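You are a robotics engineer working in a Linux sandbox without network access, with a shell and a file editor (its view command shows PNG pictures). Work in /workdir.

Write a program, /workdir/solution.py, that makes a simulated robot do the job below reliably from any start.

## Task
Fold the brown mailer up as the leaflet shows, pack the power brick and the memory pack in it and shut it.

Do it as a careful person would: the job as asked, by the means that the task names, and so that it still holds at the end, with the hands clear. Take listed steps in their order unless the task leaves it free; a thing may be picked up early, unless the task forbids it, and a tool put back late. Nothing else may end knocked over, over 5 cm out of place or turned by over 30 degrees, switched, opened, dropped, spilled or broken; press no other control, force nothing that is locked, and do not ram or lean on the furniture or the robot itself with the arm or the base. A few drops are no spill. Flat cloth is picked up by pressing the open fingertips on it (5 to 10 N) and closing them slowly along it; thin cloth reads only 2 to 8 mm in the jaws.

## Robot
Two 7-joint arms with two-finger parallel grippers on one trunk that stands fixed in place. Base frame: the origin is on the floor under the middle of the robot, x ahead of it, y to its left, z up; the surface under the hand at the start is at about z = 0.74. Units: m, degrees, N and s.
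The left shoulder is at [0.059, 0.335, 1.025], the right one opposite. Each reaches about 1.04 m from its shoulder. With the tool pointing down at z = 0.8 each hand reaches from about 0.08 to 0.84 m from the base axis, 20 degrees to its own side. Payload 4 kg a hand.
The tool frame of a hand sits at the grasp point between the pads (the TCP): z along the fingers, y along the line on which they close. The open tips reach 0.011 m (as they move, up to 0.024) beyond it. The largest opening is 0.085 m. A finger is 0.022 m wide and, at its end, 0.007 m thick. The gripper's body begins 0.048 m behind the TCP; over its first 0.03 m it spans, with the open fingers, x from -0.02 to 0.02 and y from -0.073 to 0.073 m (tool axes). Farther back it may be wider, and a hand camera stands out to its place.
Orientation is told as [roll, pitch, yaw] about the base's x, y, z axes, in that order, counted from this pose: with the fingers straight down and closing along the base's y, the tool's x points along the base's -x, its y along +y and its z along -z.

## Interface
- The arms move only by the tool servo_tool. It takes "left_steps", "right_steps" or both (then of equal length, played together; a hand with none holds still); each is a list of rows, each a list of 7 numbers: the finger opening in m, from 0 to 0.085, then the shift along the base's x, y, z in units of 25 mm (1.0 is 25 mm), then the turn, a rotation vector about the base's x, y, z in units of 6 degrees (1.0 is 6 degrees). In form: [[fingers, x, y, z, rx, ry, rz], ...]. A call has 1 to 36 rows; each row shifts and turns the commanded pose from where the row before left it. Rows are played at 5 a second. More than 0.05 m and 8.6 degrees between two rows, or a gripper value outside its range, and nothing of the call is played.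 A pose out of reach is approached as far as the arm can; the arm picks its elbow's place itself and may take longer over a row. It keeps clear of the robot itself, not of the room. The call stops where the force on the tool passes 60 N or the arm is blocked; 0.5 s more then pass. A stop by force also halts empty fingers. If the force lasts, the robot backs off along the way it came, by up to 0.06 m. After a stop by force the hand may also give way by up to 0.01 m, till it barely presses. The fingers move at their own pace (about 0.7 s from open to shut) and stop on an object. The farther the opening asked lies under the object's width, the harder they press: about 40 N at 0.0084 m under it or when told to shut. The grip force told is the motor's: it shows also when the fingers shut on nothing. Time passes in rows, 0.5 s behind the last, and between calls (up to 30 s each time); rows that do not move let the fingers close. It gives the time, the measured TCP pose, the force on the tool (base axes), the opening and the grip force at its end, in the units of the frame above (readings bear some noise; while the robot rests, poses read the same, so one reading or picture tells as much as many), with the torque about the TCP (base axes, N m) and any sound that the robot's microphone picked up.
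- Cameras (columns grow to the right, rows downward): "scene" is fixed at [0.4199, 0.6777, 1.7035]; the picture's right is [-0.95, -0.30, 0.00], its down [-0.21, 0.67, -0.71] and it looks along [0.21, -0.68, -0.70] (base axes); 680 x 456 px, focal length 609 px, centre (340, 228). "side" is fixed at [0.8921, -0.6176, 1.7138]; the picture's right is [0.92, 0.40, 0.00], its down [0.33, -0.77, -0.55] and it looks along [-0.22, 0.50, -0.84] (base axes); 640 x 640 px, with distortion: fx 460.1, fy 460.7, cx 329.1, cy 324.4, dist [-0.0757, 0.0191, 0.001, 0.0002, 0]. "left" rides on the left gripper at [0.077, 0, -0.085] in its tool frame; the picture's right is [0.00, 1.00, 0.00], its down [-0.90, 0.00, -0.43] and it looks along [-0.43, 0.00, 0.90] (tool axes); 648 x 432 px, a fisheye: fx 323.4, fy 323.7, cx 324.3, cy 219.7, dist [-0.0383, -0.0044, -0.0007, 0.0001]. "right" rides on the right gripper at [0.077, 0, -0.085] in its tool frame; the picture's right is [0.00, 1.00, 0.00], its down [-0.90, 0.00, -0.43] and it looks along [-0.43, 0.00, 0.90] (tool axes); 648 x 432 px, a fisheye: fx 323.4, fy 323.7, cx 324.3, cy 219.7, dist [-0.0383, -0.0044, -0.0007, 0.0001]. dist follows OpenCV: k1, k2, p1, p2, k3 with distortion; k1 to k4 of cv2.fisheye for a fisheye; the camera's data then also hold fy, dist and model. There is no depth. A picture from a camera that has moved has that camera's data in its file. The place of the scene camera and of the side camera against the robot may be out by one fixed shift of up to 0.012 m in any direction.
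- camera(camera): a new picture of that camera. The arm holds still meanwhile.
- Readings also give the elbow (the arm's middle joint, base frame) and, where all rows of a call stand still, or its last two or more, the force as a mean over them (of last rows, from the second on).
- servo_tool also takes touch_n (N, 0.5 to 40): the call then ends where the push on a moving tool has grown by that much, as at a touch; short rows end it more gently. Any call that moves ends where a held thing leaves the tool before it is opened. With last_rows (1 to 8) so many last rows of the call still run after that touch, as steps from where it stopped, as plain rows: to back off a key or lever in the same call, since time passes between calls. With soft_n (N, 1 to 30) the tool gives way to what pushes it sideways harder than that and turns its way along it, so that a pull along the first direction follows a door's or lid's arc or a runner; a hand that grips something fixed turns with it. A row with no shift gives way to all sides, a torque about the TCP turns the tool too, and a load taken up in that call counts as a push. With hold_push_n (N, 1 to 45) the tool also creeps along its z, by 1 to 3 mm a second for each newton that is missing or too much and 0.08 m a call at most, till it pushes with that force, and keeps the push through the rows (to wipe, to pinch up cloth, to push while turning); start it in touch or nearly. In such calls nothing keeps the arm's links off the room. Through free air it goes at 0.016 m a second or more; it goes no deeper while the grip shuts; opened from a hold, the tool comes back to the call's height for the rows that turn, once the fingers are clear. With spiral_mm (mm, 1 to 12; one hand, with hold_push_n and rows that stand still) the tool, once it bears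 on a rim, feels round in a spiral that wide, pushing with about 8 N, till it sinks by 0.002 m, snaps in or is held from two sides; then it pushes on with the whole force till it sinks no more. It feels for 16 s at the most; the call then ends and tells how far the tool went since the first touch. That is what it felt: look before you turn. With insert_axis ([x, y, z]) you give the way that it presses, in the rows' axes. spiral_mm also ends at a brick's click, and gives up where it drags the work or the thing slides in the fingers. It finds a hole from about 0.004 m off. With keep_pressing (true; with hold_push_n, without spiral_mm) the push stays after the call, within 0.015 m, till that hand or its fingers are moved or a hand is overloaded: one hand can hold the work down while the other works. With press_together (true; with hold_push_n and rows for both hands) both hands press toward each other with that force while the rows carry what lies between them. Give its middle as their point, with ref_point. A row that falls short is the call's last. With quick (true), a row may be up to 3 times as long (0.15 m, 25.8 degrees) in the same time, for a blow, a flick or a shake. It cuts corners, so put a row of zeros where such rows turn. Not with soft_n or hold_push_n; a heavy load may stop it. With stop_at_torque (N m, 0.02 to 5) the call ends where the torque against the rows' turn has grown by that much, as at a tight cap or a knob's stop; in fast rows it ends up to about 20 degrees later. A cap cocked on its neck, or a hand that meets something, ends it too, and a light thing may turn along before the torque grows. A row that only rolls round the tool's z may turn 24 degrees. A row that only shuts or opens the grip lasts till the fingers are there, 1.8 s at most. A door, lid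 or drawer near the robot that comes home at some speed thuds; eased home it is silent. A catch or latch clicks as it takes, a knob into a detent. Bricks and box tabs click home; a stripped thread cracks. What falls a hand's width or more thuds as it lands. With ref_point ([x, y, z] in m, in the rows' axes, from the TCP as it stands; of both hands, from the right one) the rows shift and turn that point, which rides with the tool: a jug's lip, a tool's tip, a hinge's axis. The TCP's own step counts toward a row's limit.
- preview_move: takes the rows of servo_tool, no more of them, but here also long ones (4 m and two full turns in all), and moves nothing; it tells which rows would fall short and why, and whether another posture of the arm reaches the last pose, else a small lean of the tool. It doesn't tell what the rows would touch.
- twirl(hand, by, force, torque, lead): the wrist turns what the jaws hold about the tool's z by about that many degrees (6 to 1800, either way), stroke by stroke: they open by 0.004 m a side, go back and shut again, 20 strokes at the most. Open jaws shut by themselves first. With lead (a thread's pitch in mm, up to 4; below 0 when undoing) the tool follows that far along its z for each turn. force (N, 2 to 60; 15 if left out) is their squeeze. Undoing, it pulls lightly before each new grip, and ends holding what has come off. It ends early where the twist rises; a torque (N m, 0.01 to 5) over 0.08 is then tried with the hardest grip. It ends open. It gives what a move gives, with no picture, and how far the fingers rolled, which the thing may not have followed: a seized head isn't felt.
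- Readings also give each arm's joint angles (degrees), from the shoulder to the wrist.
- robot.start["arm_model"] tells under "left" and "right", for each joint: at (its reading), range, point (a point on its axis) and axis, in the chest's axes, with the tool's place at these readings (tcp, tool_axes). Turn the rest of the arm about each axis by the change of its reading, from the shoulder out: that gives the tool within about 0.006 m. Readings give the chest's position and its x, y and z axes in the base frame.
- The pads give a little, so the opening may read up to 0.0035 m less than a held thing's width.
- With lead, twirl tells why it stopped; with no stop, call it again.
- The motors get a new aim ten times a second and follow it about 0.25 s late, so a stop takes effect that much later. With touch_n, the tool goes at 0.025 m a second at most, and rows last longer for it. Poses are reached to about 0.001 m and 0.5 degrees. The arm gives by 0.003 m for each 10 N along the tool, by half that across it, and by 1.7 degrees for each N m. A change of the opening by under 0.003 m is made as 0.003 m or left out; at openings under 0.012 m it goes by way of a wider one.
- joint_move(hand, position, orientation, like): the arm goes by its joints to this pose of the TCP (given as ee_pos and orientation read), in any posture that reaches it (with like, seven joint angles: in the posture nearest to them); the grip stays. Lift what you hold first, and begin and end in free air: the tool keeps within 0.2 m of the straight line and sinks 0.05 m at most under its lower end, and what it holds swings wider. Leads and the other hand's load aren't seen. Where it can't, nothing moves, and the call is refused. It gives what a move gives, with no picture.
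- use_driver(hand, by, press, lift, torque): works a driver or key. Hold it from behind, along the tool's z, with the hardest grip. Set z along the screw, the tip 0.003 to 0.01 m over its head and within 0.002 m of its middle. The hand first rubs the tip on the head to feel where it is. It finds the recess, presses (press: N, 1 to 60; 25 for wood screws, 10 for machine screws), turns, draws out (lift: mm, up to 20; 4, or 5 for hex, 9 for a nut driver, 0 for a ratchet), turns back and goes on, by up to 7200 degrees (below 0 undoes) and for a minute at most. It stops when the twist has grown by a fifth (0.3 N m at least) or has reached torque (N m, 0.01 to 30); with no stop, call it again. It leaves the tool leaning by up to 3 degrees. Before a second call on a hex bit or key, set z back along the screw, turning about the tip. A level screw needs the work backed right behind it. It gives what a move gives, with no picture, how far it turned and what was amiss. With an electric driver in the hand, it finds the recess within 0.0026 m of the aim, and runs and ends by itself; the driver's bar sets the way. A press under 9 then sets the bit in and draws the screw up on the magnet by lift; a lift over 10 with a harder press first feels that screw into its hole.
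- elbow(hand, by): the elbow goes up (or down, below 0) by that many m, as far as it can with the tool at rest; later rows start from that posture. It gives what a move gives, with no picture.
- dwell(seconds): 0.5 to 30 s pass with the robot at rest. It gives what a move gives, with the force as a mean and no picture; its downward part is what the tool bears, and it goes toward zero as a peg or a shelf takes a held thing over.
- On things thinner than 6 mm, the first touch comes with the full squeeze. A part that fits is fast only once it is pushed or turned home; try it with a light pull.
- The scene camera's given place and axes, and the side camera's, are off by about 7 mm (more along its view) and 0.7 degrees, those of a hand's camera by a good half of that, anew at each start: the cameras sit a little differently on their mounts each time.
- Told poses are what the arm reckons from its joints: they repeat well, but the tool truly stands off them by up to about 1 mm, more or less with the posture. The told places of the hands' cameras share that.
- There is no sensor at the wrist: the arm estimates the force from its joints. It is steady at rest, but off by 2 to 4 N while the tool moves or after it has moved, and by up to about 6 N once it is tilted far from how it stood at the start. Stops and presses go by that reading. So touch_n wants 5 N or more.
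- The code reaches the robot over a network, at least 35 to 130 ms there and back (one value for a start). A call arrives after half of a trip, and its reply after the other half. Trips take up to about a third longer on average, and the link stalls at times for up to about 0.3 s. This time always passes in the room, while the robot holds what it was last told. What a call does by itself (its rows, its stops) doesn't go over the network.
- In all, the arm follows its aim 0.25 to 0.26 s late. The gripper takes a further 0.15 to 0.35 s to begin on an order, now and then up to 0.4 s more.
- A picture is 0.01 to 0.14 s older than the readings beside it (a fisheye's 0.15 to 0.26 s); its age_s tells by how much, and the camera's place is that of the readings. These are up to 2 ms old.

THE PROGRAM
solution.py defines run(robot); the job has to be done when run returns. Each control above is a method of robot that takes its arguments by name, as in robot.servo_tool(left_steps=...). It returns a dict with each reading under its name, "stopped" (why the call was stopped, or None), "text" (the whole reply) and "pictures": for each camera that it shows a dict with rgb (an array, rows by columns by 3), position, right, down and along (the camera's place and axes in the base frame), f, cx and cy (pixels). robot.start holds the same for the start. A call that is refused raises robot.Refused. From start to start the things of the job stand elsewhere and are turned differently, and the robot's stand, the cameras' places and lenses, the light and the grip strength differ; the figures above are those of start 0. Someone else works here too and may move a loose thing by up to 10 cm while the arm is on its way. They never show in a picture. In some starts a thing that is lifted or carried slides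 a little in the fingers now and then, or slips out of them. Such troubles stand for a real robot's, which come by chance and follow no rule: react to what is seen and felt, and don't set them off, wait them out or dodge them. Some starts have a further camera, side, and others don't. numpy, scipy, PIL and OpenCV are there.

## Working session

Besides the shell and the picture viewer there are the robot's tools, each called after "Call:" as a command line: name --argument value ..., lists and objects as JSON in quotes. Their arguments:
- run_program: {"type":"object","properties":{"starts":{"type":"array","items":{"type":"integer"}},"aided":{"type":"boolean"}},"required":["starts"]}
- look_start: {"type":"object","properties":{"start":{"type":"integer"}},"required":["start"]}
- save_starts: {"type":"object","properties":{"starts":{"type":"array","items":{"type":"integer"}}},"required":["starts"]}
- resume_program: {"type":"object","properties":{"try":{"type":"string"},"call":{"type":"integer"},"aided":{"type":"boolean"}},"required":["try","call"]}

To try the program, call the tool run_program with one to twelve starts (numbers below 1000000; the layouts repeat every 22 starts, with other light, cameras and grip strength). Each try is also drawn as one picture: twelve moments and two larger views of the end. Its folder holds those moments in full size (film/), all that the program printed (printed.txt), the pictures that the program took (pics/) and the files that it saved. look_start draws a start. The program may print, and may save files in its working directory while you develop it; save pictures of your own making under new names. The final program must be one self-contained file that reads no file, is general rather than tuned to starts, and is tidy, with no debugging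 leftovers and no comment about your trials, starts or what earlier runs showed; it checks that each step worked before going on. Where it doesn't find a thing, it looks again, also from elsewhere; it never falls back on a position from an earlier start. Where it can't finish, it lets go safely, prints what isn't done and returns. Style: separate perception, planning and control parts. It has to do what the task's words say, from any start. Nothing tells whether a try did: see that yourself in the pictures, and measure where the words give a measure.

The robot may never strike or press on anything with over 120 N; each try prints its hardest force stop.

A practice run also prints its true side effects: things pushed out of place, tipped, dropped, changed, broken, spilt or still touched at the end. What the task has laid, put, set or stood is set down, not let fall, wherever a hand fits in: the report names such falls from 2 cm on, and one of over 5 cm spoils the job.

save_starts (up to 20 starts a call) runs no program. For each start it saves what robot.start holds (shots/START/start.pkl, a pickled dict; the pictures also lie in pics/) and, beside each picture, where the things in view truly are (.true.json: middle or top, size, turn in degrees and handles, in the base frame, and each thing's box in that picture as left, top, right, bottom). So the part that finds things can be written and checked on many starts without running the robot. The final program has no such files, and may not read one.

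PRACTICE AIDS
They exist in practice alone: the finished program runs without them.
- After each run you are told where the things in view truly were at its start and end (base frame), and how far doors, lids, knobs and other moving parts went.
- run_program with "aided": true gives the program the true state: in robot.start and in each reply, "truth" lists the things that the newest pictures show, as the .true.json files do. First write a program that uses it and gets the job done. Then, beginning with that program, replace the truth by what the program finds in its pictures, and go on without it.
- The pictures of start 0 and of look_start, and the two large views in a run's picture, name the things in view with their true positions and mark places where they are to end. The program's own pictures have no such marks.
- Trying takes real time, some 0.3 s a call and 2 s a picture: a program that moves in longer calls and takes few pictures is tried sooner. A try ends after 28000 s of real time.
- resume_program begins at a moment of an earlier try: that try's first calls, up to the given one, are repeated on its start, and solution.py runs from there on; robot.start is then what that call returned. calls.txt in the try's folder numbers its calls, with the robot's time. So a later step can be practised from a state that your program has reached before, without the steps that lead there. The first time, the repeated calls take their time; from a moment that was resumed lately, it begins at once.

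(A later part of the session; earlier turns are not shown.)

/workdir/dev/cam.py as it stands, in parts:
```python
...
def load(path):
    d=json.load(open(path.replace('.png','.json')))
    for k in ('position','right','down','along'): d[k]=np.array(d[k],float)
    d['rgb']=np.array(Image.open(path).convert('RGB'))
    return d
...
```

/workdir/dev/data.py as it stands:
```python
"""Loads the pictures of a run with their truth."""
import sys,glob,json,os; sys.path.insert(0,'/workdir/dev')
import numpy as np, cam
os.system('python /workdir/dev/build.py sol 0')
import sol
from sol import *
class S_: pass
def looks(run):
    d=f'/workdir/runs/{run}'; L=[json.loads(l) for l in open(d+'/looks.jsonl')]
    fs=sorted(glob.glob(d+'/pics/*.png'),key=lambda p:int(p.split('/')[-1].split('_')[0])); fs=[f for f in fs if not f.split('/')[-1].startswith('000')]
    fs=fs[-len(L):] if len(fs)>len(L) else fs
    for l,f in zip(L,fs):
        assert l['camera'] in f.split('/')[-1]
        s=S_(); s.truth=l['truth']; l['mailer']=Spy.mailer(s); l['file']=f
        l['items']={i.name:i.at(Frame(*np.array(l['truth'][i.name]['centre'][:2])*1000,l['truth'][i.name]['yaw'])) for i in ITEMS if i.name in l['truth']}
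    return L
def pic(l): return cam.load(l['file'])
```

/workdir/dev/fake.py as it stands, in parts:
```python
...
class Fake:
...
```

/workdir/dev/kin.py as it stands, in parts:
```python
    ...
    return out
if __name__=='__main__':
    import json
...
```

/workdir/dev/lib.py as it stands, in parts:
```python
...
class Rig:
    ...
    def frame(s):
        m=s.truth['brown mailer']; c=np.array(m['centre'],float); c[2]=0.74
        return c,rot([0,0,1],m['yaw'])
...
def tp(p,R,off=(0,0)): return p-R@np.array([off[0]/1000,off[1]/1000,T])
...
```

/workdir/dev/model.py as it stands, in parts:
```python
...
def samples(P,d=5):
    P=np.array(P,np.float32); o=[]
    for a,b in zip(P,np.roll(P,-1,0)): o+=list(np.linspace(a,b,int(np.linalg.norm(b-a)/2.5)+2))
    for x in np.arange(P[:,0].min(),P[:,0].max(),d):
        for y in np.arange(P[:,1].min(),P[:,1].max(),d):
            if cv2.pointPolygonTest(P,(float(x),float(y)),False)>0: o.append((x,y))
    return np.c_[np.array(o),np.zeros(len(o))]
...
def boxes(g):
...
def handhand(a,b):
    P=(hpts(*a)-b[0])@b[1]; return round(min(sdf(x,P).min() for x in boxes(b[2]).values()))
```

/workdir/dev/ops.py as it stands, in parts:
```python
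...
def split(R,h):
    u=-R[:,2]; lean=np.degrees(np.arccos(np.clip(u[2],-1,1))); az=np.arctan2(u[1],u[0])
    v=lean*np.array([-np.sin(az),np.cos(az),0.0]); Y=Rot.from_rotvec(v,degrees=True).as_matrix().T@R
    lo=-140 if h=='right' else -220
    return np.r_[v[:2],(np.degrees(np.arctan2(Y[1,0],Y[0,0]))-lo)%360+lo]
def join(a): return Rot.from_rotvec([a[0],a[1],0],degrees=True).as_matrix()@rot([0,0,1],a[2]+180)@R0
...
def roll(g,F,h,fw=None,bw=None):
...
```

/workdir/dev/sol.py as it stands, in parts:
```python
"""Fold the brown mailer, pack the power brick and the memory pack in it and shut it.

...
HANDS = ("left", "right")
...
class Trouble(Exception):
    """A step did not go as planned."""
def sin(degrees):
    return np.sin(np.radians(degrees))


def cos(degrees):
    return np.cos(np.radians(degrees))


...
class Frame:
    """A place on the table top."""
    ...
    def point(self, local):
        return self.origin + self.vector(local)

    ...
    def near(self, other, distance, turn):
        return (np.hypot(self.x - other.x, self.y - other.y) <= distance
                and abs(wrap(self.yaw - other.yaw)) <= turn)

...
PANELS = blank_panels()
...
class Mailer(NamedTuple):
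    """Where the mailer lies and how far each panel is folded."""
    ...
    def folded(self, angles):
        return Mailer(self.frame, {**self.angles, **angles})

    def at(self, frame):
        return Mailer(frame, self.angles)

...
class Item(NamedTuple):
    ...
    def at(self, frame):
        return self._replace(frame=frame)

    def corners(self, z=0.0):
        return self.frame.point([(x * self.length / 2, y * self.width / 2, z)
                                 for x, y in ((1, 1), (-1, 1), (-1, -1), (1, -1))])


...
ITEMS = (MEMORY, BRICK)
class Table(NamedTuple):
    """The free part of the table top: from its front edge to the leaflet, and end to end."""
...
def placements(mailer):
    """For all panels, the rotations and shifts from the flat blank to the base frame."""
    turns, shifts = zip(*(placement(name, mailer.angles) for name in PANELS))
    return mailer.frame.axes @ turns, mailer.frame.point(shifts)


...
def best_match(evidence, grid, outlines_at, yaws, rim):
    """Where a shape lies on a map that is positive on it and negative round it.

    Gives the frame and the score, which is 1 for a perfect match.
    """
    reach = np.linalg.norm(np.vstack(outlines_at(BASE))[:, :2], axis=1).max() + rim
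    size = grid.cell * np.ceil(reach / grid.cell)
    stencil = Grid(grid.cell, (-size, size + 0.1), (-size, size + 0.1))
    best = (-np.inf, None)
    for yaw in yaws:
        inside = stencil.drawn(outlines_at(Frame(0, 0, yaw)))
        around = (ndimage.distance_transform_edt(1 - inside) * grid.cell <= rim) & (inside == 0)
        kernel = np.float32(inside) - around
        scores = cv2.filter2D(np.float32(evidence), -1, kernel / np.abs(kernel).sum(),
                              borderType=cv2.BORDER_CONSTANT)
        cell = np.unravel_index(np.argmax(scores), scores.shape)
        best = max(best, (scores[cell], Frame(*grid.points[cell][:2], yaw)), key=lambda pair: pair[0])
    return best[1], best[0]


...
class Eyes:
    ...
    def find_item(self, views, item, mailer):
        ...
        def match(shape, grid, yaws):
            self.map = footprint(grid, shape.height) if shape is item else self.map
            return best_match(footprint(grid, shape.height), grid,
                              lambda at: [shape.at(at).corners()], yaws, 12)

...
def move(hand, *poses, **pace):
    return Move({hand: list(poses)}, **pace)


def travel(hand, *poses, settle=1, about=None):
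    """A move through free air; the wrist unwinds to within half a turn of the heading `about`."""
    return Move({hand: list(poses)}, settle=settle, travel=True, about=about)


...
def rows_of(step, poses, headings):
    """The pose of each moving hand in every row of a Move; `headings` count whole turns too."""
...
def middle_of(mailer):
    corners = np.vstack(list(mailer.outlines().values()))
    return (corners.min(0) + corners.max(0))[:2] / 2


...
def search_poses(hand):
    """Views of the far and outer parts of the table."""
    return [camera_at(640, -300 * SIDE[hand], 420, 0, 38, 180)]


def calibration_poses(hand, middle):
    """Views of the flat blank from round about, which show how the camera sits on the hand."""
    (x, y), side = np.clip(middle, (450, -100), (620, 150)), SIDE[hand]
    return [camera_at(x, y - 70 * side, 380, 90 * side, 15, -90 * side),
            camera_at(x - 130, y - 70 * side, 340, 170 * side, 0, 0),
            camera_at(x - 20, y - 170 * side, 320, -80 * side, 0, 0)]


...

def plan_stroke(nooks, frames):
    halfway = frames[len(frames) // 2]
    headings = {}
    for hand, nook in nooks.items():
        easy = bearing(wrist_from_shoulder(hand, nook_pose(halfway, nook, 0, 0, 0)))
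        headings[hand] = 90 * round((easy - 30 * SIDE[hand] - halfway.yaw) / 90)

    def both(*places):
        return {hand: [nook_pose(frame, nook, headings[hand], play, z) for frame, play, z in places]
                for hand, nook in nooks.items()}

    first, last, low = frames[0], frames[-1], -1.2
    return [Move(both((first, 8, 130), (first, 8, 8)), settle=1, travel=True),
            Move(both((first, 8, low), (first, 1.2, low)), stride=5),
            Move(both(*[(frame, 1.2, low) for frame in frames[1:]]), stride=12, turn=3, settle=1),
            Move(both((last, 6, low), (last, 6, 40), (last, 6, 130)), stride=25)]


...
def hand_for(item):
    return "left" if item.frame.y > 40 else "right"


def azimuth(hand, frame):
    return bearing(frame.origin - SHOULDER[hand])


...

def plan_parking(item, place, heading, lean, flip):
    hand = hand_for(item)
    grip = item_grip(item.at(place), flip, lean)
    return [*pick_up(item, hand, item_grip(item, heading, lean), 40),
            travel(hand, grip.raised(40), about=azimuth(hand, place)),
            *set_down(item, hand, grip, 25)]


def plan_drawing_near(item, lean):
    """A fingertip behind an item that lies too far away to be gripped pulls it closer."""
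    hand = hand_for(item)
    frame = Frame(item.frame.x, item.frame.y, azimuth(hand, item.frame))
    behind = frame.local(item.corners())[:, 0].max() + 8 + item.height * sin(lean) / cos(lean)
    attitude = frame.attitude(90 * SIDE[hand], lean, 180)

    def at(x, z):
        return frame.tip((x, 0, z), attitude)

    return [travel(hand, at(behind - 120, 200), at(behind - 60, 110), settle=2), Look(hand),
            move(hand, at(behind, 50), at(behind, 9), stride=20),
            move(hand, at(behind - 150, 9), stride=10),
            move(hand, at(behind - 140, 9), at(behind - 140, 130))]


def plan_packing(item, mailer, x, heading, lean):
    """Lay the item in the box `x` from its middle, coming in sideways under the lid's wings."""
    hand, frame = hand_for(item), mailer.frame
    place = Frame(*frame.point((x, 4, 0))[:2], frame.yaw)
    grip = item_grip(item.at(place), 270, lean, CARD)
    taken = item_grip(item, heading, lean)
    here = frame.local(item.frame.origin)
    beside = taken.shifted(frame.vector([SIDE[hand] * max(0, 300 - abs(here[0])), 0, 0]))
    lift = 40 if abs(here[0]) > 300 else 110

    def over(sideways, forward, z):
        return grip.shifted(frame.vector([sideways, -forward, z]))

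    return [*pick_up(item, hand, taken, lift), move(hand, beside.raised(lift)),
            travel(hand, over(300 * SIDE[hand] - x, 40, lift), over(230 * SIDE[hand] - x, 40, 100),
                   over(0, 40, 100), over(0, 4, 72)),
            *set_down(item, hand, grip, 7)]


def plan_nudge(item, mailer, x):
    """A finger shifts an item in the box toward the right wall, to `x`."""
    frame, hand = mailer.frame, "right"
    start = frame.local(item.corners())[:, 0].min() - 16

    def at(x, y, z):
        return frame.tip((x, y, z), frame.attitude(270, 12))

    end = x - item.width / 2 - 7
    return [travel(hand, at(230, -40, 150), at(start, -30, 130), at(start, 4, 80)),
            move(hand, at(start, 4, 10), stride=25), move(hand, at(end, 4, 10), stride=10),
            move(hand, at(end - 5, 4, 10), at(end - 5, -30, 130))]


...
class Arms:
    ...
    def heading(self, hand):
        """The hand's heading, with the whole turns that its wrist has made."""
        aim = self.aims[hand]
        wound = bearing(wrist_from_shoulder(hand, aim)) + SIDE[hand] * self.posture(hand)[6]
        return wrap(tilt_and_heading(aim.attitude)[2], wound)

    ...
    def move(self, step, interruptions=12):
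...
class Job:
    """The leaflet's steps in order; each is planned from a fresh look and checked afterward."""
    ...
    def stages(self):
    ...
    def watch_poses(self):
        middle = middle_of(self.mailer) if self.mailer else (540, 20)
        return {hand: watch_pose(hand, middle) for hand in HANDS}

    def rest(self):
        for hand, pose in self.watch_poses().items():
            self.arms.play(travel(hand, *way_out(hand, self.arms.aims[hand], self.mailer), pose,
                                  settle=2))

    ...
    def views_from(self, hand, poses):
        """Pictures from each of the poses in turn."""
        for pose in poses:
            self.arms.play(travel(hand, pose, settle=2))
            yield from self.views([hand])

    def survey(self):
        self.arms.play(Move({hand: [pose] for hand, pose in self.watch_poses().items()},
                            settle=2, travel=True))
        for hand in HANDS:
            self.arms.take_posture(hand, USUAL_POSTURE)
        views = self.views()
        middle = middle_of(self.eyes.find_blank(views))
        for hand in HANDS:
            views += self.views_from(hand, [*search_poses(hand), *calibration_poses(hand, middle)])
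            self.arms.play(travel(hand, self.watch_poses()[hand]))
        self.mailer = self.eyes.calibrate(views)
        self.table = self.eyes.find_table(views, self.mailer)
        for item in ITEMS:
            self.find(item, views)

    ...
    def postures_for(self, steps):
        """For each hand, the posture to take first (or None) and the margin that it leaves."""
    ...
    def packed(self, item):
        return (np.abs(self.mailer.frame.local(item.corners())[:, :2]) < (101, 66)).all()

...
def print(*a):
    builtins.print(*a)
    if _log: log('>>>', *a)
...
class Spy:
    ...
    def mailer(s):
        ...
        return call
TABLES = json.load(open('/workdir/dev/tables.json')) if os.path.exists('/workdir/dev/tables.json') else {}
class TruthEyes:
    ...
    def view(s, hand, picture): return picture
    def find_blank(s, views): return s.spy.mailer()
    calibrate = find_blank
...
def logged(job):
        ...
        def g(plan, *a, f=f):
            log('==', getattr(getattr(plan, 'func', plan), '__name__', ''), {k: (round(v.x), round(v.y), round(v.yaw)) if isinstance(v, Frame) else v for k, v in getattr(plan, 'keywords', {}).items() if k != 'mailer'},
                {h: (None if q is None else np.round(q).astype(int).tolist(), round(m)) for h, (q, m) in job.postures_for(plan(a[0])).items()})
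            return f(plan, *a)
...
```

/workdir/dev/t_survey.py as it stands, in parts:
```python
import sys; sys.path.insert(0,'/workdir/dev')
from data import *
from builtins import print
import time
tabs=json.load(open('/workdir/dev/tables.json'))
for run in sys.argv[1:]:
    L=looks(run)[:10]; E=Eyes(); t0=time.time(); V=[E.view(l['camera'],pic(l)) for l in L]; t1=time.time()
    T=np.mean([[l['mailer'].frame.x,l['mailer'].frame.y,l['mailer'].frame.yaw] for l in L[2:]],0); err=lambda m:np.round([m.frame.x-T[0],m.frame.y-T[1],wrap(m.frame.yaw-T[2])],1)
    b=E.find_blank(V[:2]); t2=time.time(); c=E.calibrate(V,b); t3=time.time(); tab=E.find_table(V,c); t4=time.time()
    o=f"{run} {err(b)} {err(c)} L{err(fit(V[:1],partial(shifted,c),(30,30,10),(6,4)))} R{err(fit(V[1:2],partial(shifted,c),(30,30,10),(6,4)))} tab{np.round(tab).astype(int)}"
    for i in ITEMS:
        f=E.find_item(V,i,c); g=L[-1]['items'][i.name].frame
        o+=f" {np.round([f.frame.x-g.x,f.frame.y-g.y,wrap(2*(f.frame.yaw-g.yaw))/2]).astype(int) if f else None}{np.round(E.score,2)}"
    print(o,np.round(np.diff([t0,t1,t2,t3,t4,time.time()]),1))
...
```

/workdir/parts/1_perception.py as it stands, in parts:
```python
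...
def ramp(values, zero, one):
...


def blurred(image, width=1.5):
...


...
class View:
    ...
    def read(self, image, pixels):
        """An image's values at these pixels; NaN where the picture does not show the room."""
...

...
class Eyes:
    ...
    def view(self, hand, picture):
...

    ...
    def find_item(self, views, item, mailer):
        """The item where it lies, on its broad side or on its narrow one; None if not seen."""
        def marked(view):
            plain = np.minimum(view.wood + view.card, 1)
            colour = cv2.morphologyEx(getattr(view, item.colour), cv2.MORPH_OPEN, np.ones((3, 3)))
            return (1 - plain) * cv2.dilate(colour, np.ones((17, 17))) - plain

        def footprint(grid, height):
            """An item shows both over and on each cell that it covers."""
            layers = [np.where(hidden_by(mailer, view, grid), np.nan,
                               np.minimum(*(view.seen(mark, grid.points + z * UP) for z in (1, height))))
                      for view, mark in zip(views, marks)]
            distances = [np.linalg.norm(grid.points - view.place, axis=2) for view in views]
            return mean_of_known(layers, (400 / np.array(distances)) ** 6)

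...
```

View /workdir/view/a.png

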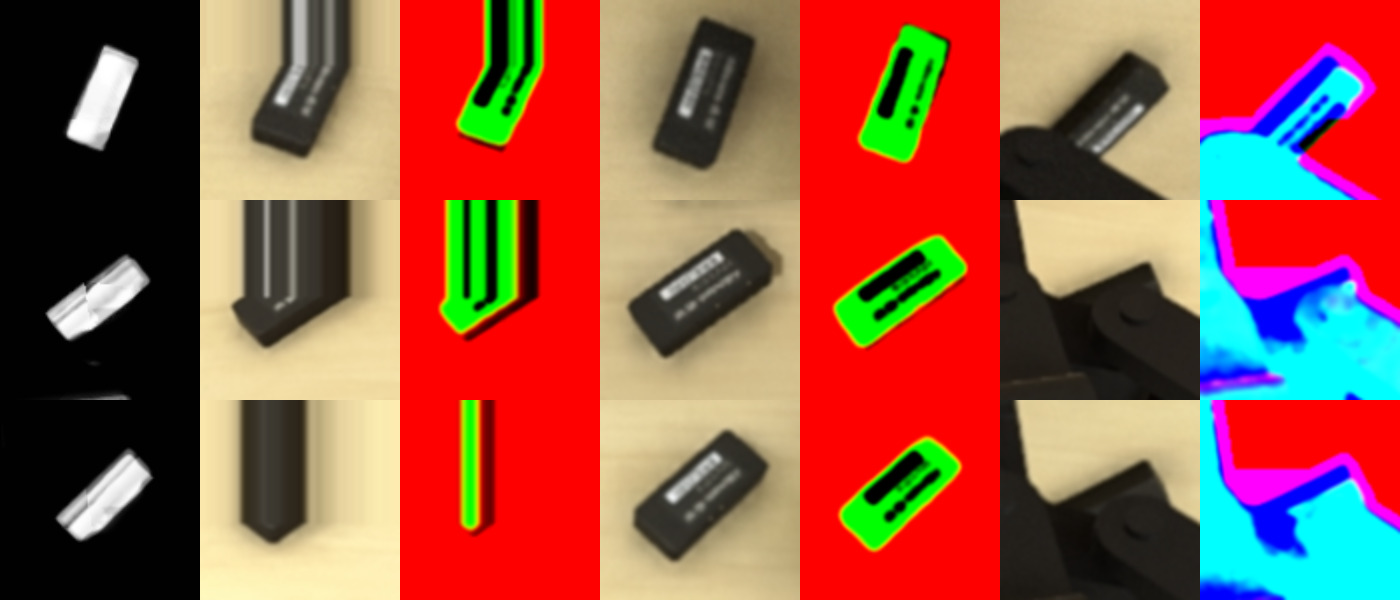

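```bash
cd /workdir; python - <<'E'
p='/workdir/parts/1_perception.py'; s=open(p).read()
a=s.index('        def marked(view):'); b=s.index('        def footprint(grid, height):')
s=s[:a]+'''        def marked(view):
            colour = cv2.morphologyEx(getattr(view, item.colour), cv2.MORPH_OPEN, np.ones((3, 3)))
            close = cv2.dilate(colour, np.ones((17, 17)))
            plain = np.minimum(view.wood + view.card, 1)
            if item.colour == "black":
                surround = cv2.dilate(blurred(view.light), np.ones((15, 15)))
                plain = plain * (1 - close * ramp(view.light - surround, -0.45, -0.75))
            return (1 - plain) * close - plain

'''+s[b:]
open(p,'w').write(s)
E
python dev/t_survey.py $(for k in $(seq 0 10); do echo 050_start$k; done) | cut -d' ' -f1,12-
```

```text
050_start0 -0. ] R[-1.4 -1.3  0.1] tab[ 463  975 -753  529] [-2 -2  1][0.86 0.44] [ 0 -1  0][0.86 0.46] [0.8 1.  1.2 1.1 2. ]
050_start1 1.3 -0.1] R[-1.4  0.4 -0.1] tab[ 364  888 -700  583] [-2  0  3][0.88 0.39] [0 0 0][0.88 0.51] [0.7 1.  1.3 0.9 2. ]
050_start2  0.2 -0.2] R[-0.6  0.5 -0.2] tab[ 414  906 -597  683] [-1  2  1][0.9  0.36] [ 2 -2  0][0.87 0.7 ] [0.7 1.  1.2 1.  1.8]
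050_start3  0.3] R[ 0.2 -0.7  0.3] tab[ 364  885 -752  530] [2 0 1][0.87 0.47] [ 0 -2  2][0.86 0.59] [0.6 1.  1.2 0.9 2. ]
050_start4 1.  -0.5] R[-0.7 -0.  -0.4] tab[ 314  834 -547  731] [-2  1  0][0.82 0.5 ] [ 3 -1  0][0.77 0.47] [0.7 0.9 1.1 0.8 1.8]
050_start5 -0.1] R[ 0.6  0.3 -0.1] tab[ 415  924 -698  576] [2 2 2][0.91 0.49] [ 2 -4  2][0.83 0.5 ] [0.7 0.8 1.  0.8 1.8]
050_start6 -1.3  0.1] R[-1.4 -1.9 -0. ] tab[ 314  807 -598  679] [-2 -2 -4][0.86 0.48] [ 0 -3  0][0.83 0.5 ] [0.7 0.9 1.3 1.  2. ]
050_start7  0.1 -0. ] R[-1.5 -0.6  0.2] tab[ 461  963 -656  629] [ 0  0 -1][0.87 0.47] [-2 -1 -1][0.86 0.64] [0.7 0.9 1.  0.9 1.6]
050_start8 L[-0.7 -0.  -0.3] R[-0.9  0.2 -0.2] tab[ 364  864 -597  681] [-2  2  1][0.87 0.44] [ 2 -4  0][0.88 0.78] [0.6 0.7 0.9 0.9 1.9]
050_start9 0.1] L[-0.3 -0.7  0.1] R[-0.2 -0.4  0.1] tab[ 315  810 -748  528] [0 0 1][0.89 0.47] [ 0 -2 -1][0.84 0.49] [0.7 0.9 1.2 0.8 1.6]
050_start10 0.1] R[ 0.2 -1.4  0. ] tab[ 413  903 -601  683] [0 0 2][0.84 0.51] [ 1 -4  0][0.84 0.74] [0.8 0.9 1.1 1.1 2.1]
```

```bash
cd /workdir; python - <<'E'
p='/workdir/parts/1_perception.py'; s=open(p).read()
s=s.replace("            self.map = footprint(grid, shape.height) if shape is item else self.map\n","")
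s=s.replace("cv2.filter2D(np.float32(evidence), -1,","cv2.filter2D(evidence, -1,").replace("    best = (-np.inf, None)\n","    best, evidence = (-np.inf, None), blurred(evidence, 2.5 / grid.cell)\n")
open(p,'w').write(s)
E
cat > dev/dry.py <<'E'
"""Dry run of the whole job on a kinematic stand-in."""
import sys; sys.path.insert(0,'/workdir/dev')
from data import *
import sol, model as MM, pickle, time
from builtins import print
from fake import Fake
import fake
SAM={n:MM.samples(p.outline,8) for n,p in PANELS.items()}
def cloud(m):
    T,S=placements(m); return np.vstack([SAM[n]@T[i].T+S[i] for i,n in enumerate(PANELS)]),np.concatenate([[n]*len(SAM[n]) for n in PANELS])
def dry(k,verbose=False):
    tr={}
    for c in ('scene','side','left','right'):
        for t in json.load(open(f'/workdir/shots/{k}/pics/000_{c}.true.json'))['things']: tr[t['name']]=t
    fr=lambda n:Frame(*np.array(tr[n]['centre'][:2])*1000,tr[n]['yaw'])
    W=S_(); W.m=Mailer(fr('brown mailer'),{}); W.items={i.name:i.at(fr(i.name)) for i in ITEMS}; W.tag='survey'; notes={}; seq=[]
    robot=Fake(k,verbose=False); job=Job(robot); A=job.arms
    class E:
        view=lambda s,h,p:None
        find_blank=lambda s,*a:W.m
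        calibrate=find_blank
        find_table=lambda s,*a:Table(*TABLES[str(k)])
        def find_mailer(s,v,m,e): W.m=m.folded(e); return W.m
        def find_item(s,v,i,m): return W.items[i.name]
    job.eyes=E(); A.check_grips=lambda:None; A.press=lambda h,p:A.move(move(h,p))
    W.free=True; mv=A.move; W.cloud=None
    def note(key,val,text):
        if key not in notes or val<notes[key][0]: notes[key]=(val,text)
    def checked(step,*a):
        rows,_=rows_of(step,A.aims,{h:A.heading(h) for h in HANDS}); n=len(next(iter(rows.values())))
        P,names=cloud(W.m)
        for i in range(0,n):
            ps={h:rows[h][i] if h in rows else A.aims[h] for h in HANDS}
            if np.linalg.norm(ps['left'].point-ps['right'].point)<330 and i%2==0:
                d=MM.handhand(*[tuple(ps[h]) for h in HANDS])
                if d<40: note((W.tag,'hands'),d,'')
            for h in rows:
                p=ps[h]; B=MM.boxes(p.opening)
                if step.travel and W.free:
                    Q=(P-p.point)@p.attitude; near=np.linalg.norm(Q-[0,0,-100],axis=1)<230
                    for b in B if near.any() else ():
                        d=MM.sdf(B[b],Q[near])
                        if d.min()<12 and not(b.startswith(('pad','dist')) and i>n-4): note((W.tag,h,'card'),round(d.min()),f'{b} {names[near][d.argmin()]} row{i}/{n}')
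                for it in W.items.values():
                    if it.name in W.tag or job.packed(it) if job.mailer else True: continue
                    Q=(np.vstack([np.linspace(it.corners(z),np.roll(it.corners(z),1,0),6).reshape(-1,3) for z in (0,it.height)])-p.point)@p.attitude
                    if np.linalg.norm(Q,axis=1).min()<300:
                        d=min(MM.sdf(b,Q).min() for b in B.values())
                        if d<15: note((W.tag,h,it.name),round(d),'')
        n0=len(robot.issues); mv(step,*a)
        for t in robot.issues[n0:]:
            w=t.split()
            if float(w[2])>1 or float(w[4].split('(')[0])<3 or float(w[10])<0.12: note((W.tag,w[0],'arm'),-float(w[2]),' '.join(w[1:20])[:95])
        if not step.travel: W.free=W.tag.split()[0] in('plan_packing','plan_parking','plan_nudge','plan_stroke')
    A.move=checked; co=job.carry_out; tp=A.take_posture
    def posture(h,q): seq.append('J'+h[0]); tp(h,q)
    A.take_posture=posture
    pl=A.play
    def play(step):
        pl(step)
        if isinstance(step,Press): W.free=True
    A.play=play
    def carry_out(plan,subject,again):
        kw=getattr(plan,'keywords',{}); name=getattr(plan,'func',plan).__name__.replace('<lambda>','plan_stroke'); W.free=True
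        W.tag=name+' '+kw.get('hand','')+(subject.name if isinstance(subject,Item) else ''); m=min(x[1] for x in job.postures_for(plan(subject)).values())
        seq.append(W.tag[5:].strip().replace('power ','').replace(' pack','')+(f'({m:.0f})' if m<35 else ''))
        co(plan,subject,again); it=subject
        if name=='plan_parking': W.items[it.name]=it.at(kw['place']); seq[-1]+=f"→{kw['place'].x:.0f},{kw['place'].y:.0f}"
        if name=='plan_drawing_near': a=azimuth(hand_for(it),it.frame); W.items[it.name]=it.at(Frame(it.frame.x-130*cos(a),it.frame.y-130*sin(a),it.frame.yaw))
        if name in('plan_packing','plan_nudge'):
            it=it if name=='plan_packing' else plan.args[0]; W.items[it.name]=it.at(Frame(*W.m.frame.point((kw['x'],4,0))[:2],W.m.frame.yaw+90))
    job.carry_out=carry_out; lk=job.look
    def look(e=None): W.m=job.mailer.folded(e or {}); W.free=True; W.tag='after '+W.tag; return lk(e)
    job.look=look
    try:
        for name,stage in job.stages(): stage()
    except Trouble as t: seq.append(f'TROUBLE {t}')
    print(k,f'{robot.t:.0f}s',' | '.join(seq if verbose else [s for s in seq if '(' in s or s[0] in 'JT' or s.split()[0] in('stroke','parking','drawing_near')]))
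    for key,v in notes.items(): print('    ',key,*v)
if __name__=='__main__':
    for a in sys.argv[1:]: dry(int(a),len(sys.argv)==2)
E
python - <<'E'
p='/workdir/parts/5_job.py'; s=open(p).read()
s=s.replace('''        middle = middle_of(self.eyes.find_blank(views))
        for hand in HANDS:
            views += self.views_from(hand, [*search_poses(hand), *calibration_poses(hand, middle)])
            self.arms.play(travel(hand, self.watch_poses()[hand]))
        self.mailer = self.eyes.calibrate(views)
''','''        for hand in HANDS:
            views += self.views_from(hand, search_poses(hand))
        self.mailer = self.eyes.find_blank(views)
        if self.mailer is None:
            raise Trouble("the blank is not to be seen")
        for hand in HANDS:
            self.rest()
            views += self.views_from(hand, calibration_poses(hand, middle_of(self.mailer)))
        self.rest()
        self.mailer = self.eyes.calibrate(views, self.mailer)
''')
open(p,'w').write(s)
E
sed -i 's/def find_blank(s, views): return s.spy.mailer()/def find_blank(s, *a): return s.spy.mailer()/' dev/tail.py
time python dev/dry.py 0
```

```text
0 754s Jl | Jr | parking brick→833,367 | stroke | front_wall | Jr | carry | Jr | back_wall | Jr | carry | Jr | ears right | ears left | outer_wall right | outer_wall left | Jl | inner_wall right(23) | Jr | inner_wall left(3) | Jl | packing memory | nudge | packing brick | wing right | wing left | flap | lid
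     ('plan_front_wall ', 'hands') 16 
     ('plan_ears right', 'hands') 30 
     ('plan_ears left', 'right', 'card') 8 link1 right front ear row15/16
     ('plan_ears left', 'hands') 31 
     ('plan_inner_wall right', 'hands') 29 
     ('plan_inner_wall left', 'right', 'card') 6 knuck-1 flap row12/16
     ('plan_inner_wall left', 'hands') 21 
     ('after plan_inner_wall left', 'right', 'card') 6 knuck-1 flap row0/18
     ('plan_wing left', 'right', 'card') 3 knuck-1 right wing row14/15
real	0m32.352s
user	0m32.142s
sys	0m0.161s
```

```bash
cd /workdir; ls -la . parts dev; wc -l parts/*; cat parts/0_geometry.py
```

```text
.:
total 108
drwxr-xr-x  9 agent agent  4096 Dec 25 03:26 .
drwxr-xr-x 22 root  root   4096 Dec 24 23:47 ..
drwxr-xr-x  3 agent agent  4096 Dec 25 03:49 dev
drwxr-xr-x  2 agent agent  4096 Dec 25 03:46 parts
drwxr-xr-x  2 agent agent  4096 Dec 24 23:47 pics
drwxr-xr-x 60 agent agent  4096 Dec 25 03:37 runs
drwxr-xr-x 42 agent agent  4096 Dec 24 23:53 shots
-rw-r--r--  1 agent agent 70540 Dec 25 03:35 solution.py
drwxr-xr-x  3 agent agent  4096 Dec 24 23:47 start0
drwxr-xr-x  2 agent agent  4096 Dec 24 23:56 view

dev:
total 220
drwxr-xr-x 3 agent agent  4096 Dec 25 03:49 .
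drwxr-xr-x 9 agent agent  4096 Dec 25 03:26 ..
drwxr-xr-x 2 agent agent  4096 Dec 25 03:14 __pycache__
-rw-r--r-- 1 agent agent   411 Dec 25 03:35 build.py
-rw-r--r-- 1 agent agent  1214 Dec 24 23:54 cam.py
-rw-r--r-- 1 agent agent   877 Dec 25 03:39 data.py
-rw-r--r-- 1 agent agent  4924 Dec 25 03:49 dry.py
-rw-r--r-- 1 agent agent  3040 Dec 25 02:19 fake.py
-rw-r--r-- 1 agent agent   927 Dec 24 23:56 geo.py
-rw-r--r-- 1 agent agent   644 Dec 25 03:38 grid.py
-rw-r--r-- 1 agent agent   813 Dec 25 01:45 joints.py
-rw-r--r-- 1 agent agent  2497 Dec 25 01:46 kin.py
-rwxr-xr-x 1 agent agent   130 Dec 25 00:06 last.sh
-rw-r--r-- 1 agent agent  8905 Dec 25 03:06 lib.py
-rw-r--r-- 1 agent agent  4186 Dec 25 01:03 model.py
-rw-r--r-- 1 agent agent  1100 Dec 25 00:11 mont.py
-rw-r--r-- 1 agent agent 19888 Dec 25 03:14 ops.py
-rw-r--r-- 1 agent agent  7639 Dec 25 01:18 ops_bak1.py
-rw-r--r-- 1 agent agent   460 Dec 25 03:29 sheet.py
-rw-r--r-- 1 agent agent 89379 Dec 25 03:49 sol.py
-rw-r--r-- 1 agent agent   586 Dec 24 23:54 summ.py
-rw-r--r-- 1 agent agent  1157 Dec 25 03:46 t_survey.py
-rw-r--r-- 1 agent agent  1113 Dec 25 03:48 tables.json
-rw-r--r-- 1 agent agent  6702 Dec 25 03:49 tail.py

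parts:
total 96
drwxr-xr-x 2 agent agent  4096 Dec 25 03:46 .
drwxr-xr-x 9 agent agent  4096 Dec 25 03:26 ..
-rw-r--r-- 1 agent agent 11856 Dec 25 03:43 0_geometry.py
-rw-r--r-- 1 agent agent 18651 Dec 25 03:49 1_perception.py
-rw-r--r-- 1 agent agent 28004 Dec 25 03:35 2_planning.py
-rw-r--r-- 1 agent agent  6179 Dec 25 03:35 3_items.py
-rw-r--r-- 1 agent agent  6727 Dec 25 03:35 4_control.py
-rw-r--r-- 1 agent agent 11236 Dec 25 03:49 5_job.py
  318 parts/0_geometry.py
  372 parts/1_perception.py
  616 parts/2_planning.py
  140 parts/3_items.py
  143 parts/4_control.py
  258 parts/5_job.py
 1847 total
"""Fold the brown mailer, pack the power brick and the memory pack in it and shut it.

Lengths are in millimetres and angles in degrees.  The mailer's own frame has its origin under
the middle of the bottom panel, X along the long side and Y toward the lid.

Parts: geometry (what hands and mailer look like), perception (where things are), planning
(which paths to take), control (playing them on the robot) and the job that ties them together.
"""
import re
from contextlib import suppress
from functools import partial
from typing import NamedTuple

import cv2
import numpy as np
from scipy import ndimage
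from scipy.spatial.transform import Rotation


# ======================================================================================
# Geometry
# ======================================================================================

TABLE_TOP = 740.0
CARD = 2.8
HANDS = ("left", "right")
SIDE = {"left": -1, "right": 1}
OTHER = {"left": "right", "right": "left"}
UP = np.array([0.0, 0.0, 1.0])
TOOL_DOWN = np.diag([-1.0, 1.0, -1.0])


class Trouble(Exception):
    """A step did not go as planned."""


def sin(degrees):
    return np.sin(np.radians(degrees))


def cos(degrees):
    return np.cos(np.radians(degrees))


def wrap(degrees, about=0.0):
    return (degrees - about + 180.0) % 360.0 - 180.0 + about


def bearing(vector):
    return np.degrees(np.arctan2(vector[1], vector[0]))


def rotation(vector):
    """The rotation matrix of a rotation vector given in degrees."""
    return cv2.Rodrigues(np.radians(np.asarray(vector, float)))[0]


def rotation_between(start, end):
    return Rotation.from_matrix(end @ start.T).as_rotvec(degrees=True)


def fingertip_reach(opening):
    """How far the fingertips stand beyond the tool centre point at this opening."""
    return np.sqrt(57.5 ** 2 - (opening / 2 - 5.7) ** 2) - 33.0


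class Pose(NamedTuple):
    """A hand: tool centre point, attitude and jaw opening, in the base frame."""

    point: np.ndarray
    attitude: np.ndarray
    opening: float = 0.0

    def shifted(self, vector):
        return self._replace(point=self.point + vector)

    def raised(self, height):
        return self.shifted(height * UP)

    def backed(self, distance):
        return self.shifted(-distance * self.attitude[:, 2])

    def opened(self, opening):
        return self._replace(opening=opening)


class Frame:
    """A place on the table top."""

    def __init__(self, x, y, yaw):
        self.x, self.y, self.yaw = float(x), float(y), float(yaw)
        self.origin = np.array([self.x, self.y, TABLE_TOP])
        self.axes = rotation(UP * self.yaw)

    def point(self, local):
        return self.origin + self.vector(local)

    def vector(self, local):
        return np.asarray(local, float) @ self.axes.T

    def local(self, point):
        return (np.asarray(point, float) - self.origin) @ self.axes

    def toward(self, goal, part):
        return Frame(self.x + (goal.x - self.x) * part, self.y + (goal.y - self.y) * part,
                     self.yaw + wrap(goal.yaw - self.yaw) * part)

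    def near(self, other, distance, turn):
        return (np.hypot(self.x - other.x, self.y - other.y) <= distance
                and abs(wrap(self.yaw - other.yaw)) <= turn)

    def attitude(self, heading, lean=0.0, toward=None):
        """Fingers down, the camera on the side of `heading`, the wrist leaning `toward`."""
        toward = heading if toward is None else toward
        tilt = rotation([-sin(toward) * lean, cos(toward) * lean, 0])
        return self.axes @ tilt @ rotation(UP * (heading + 180)) @ TOOL_DOWN

    def tip(self, local, attitude, opening=0.0, edge=0.0):
        """The pose that puts the fingertips' middle, or a point `edge` beside it, on `local`."""
        offset = attitude @ [edge, 0, fingertip_reach(opening)]
        return Pose(self.point(local) - offset, attitude, opening)


BASE = Frame(0, 0, 0)


def outward(hand, angle=0.0):
    """A direction in the mailer's frame, given for the right hand and mirrored for the left."""
    return 90 + SIDE[hand] * (angle - 90)


class Panel(NamedTuple):
    parent: str
    hinge: tuple
    axis: tuple
    outline: np.ndarray


def blank_panels():
    """The panels of the flat blank, each hinged on its parent; folding up counts positive."""
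    def symmetric(half):
        return half + [(-x, y) for x, y in half[::-1]]

    corner = [(62 + 25 * cos(a), 285.5 + 25 * sin(a)) for a in (0, 22.5, 45, 67.5, 90)]
    ear = [(100, 64.5), (154, 64.5), (158.2, 70), (158.2, 112.5), (133.7, 126), (100, 128.5)]
    wing = [(92.2, 131.5), (112, 138), (122, 144.5), (132, 154), (141.7, 168), (151, 182),
            (151, 220), (92.2, 241.5)]
    front = [(0, -119.4), (7, -122.3), (10, -129.4), (100, -129.4), (100, -61.4)]
    panels = {
        "bottom": (None, (0, 0), (1, 0), symmetric([(103.3, -61.4), (103.3, 61.4)])),
        "front": ("bottom", (0, -61.4), (-1, 0), symmetric(front)[:-1]),
        "back": ("bottom", (0, 61.4), (1, 0), symmetric([(100, 61.4), (100, 129.5)])),
        "lid": ("back", (0, 129.5), (1, 0), symmetric([(92.2, 129.5), (92.2, 249)])),
        "flap": ("lid", (0, 249), (1, 0), symmetric([(87, 249)] + corner)),
    }
    for hand, side in SIDE.items():
        for name, parent, hinge, outline in (
            ("front ear", "front", 100, [(x, -y) for x, y in ear]),
            ("back ear", "back", 100, ear),
            ("wing", "lid", 92.2, wing),
            ("outer", "bottom", 103.3, [(103.3, -63), (171.3, -63), (171.3, 63), (103.3, 63)]),
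            ("top", f"{hand} outer", 171.3,
             [(171.3, -59.6), (178.3, -59.6), (178.3, 59.6), (171.3, 59.6)]),
            ("inner", f"{hand} top", 178.3,
             [(178.3, -59.6), (245.3, -56.6), (245.3, 56.6), (178.3, 59.6)]),
        ):
            panels[f"{hand} {name}"] = (parent, (side * hinge, 0), (0, -side),
                                        [(side * x, y) for x, y in outline])
    return {name: Panel(parent, hinge, axis, np.array(outline, float))
            for name, (parent, hinge, axis, outline) in panels.items()}


PANELS = blank_panels()


def placement(panel, angles):
    """Rotation and shift that take a panel's middle plane from the flat blank to its place."""
    parent, hinge, axis, _ = PANELS[panel]
    if parent is None:
        return np.eye(3), UP * CARD / 2
    turn, shift = placement(parent, angles)
    fold, pivot = rotation(np.r_[axis, 0] * angles.get(panel, 0.0)), np.r_[hinge, 0]
    return turn @ fold, turn @ (pivot - fold @ pivot) + shift


def on_panel(panel, angles, x, y, z=0.0):
    turn, shift = placement(panel, angles)
    return turn @ [x, y, z] + shift


def outer_face(panel, angles, x, y):
    """A point on the side of a panel that lay on the table, and that side's normal."""
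    turn, shift = placement(panel, angles)
    return turn @ [x, y, -CARD / 2] + shift, -turn[:, 2]


class Mailer(NamedTuple):
    """Where the mailer lies and how far each panel is folded."""

    frame: Frame
    angles: dict

    def angle(self, panel):
        return self.angles.get(panel, 0.0)

    def folded(self, angles):
        return Mailer(self.frame, {**self.angles, **angles})

    def at(self, frame):
        return Mailer(frame, self.angles)

    def outlines(self):
        """Each panel's outline in the base frame."""
        outlines = {}
        for name, panel in PANELS.items():
            turn, shift = placement(name, self.angles)
            outlines[name] = self.frame.point(panel.outline @ turn[:, :2].T + shift)
        return outlines


class Item(NamedTuple):
    """A thing to be packed; `frame` is where it was last seen."""

    name: str
    colour: str
    length: float
    width: float
    height: float
    frame: Frame = None

    def at(self, frame):
        return self._replace(frame=frame)

    def corners(self, z=0.0):
        return self.frame.point([(x * self.length / 2, y * self.width / 2, z)
                                 for x, y in ((1, 1), (-1, 1), (-1, -1), (1, -1))])


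BRICK = Item("power brick", "black", 96, 42, 24)
MEMORY = Item("memory pack", "teal", 90, 52, 18)
ITEMS = (MEMORY, BRICK)


class Table(NamedTuple):
    """The free part of the table top: from its front edge to the leaflet, and end to end."""

    front: float
    back: float
    right: float
    left: float


CAMERA_PLACE = np.array([77.0, 0.0, -85.0])
SHOULDER = {hand: np.array([59.0, -335.0 * SIDE[hand], 1025.0]) for hand in HANDS}
WRIST_BEHIND = 286.0


def wrist_from_shoulder(hand, pose):
    return pose.backed(WRIST_BEHIND).point - SHOULDER[hand]


class Arm:
    """Kinematics of one arm, for many postures at once."""

    def __init__(self, model, chest, chest_axes):
        self.zero = np.array(model["at"], float)
        self.limits = np.array(model["range"], float)
        self.points = 1000 * (np.array(model["point"]) @ chest_axes + chest)
        self.axes = np.array(model["axis"]) @ chest_axes
        self.axes /= np.linalg.norm(self.axes, axis=1, keepdims=True)
        self.cross = np.cross(np.eye(3), self.axes[:, None])
        self.tool = 1000 * (np.array(model["tcp"]) @ chest_axes + chest)
        self.attitude = (np.array(model["tool_axes"]) @ chest_axes).T

    def forward(self, postures):
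        """Tool points, tool attitudes, joint points and joint axes."""
        change = (postures - self.zero)[:, :, None, None]
        turns = np.eye(3) + sin(change) * self.cross + (1 - cos(change)) * (self.cross @ self.cross)
        turn, shift = np.tile(np.eye(3), (len(postures), 1, 1)), np.zeros((len(postures), 3))
        points, axes = [], []
        for joint, (point, axis) in enumerate(zip(self.points, self.axes)):
            points.append(turn @ point + shift)
            axes.append(turn @ axis)
            turn = turn @ turns[:, joint]
            shift = points[-1] - turn @ point
        return (turn @ self.tool + shift, turn @ self.attitude,
                np.stack(points, 1), np.stack(axes, 1))

    def linearised(self, postures, pose):
        """Jacobians, what is missing to `pose` (a radian counts 300 mm), and joint points."""
        tool, attitude, points, axes = self.forward(postures)
        twist = Rotation.from_matrix(pose.attitude @ attitude.transpose(0, 2, 1)).as_rotvec()
        jacobian = np.concatenate([np.cross(axes, tool[:, None] - points), 300 * axes], 2)
        return jacobian.transpose(0, 2, 1), np.c_[pose.point - tool, 300 * twist], points

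    def follow(self, postures, pose, rounds=3):
        """The least joint motion to `pose`, as the servo takes it; also the miss and the joints."""
        for _ in range(rounds):
            jacobian, missing, _ = self.linearised(postures, pose)
            square = jacobian @ jacobian.transpose(0, 2, 1) + 100 * np.eye(6)
            step = jacobian.transpose(0, 2, 1) @ np.linalg.solve(square, missing[..., None])
            step = np.degrees(step[..., 0])
            step /= np.maximum(1, np.abs(step).max(1, keepdims=True) / 20)
            postures = np.clip(postures + step, *self.limits.T)
        _, missing, points = self.linearised(postures, pose)
        return postures, np.linalg.norm(missing, axis=1), points

    def swivels(self, posture, pose, steps=9):
        """The postures that reach `pose` with the elbow swung to either side, in order."""
        middle = self.follow(np.array([posture], float), pose, 40)[0]
        chains, ends, ways = [middle], np.repeat(middle, 2, 0), None
        for _ in range(steps):
            idle = np.linalg.svd(self.linearised(ends, pose)[0])[2][:, -1]
            ways = idle[:1] * [[1], [-1]] if ways is None else ways
            ways = idle * np.sign(np.sum(idle * ways, 1, keepdims=True))
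            ends = self.follow(ends + 18 * ways, pose, 4)[0]
            chains = [ends[:1]] + chains + [ends[1:]]
        return np.vstack(chains)
```

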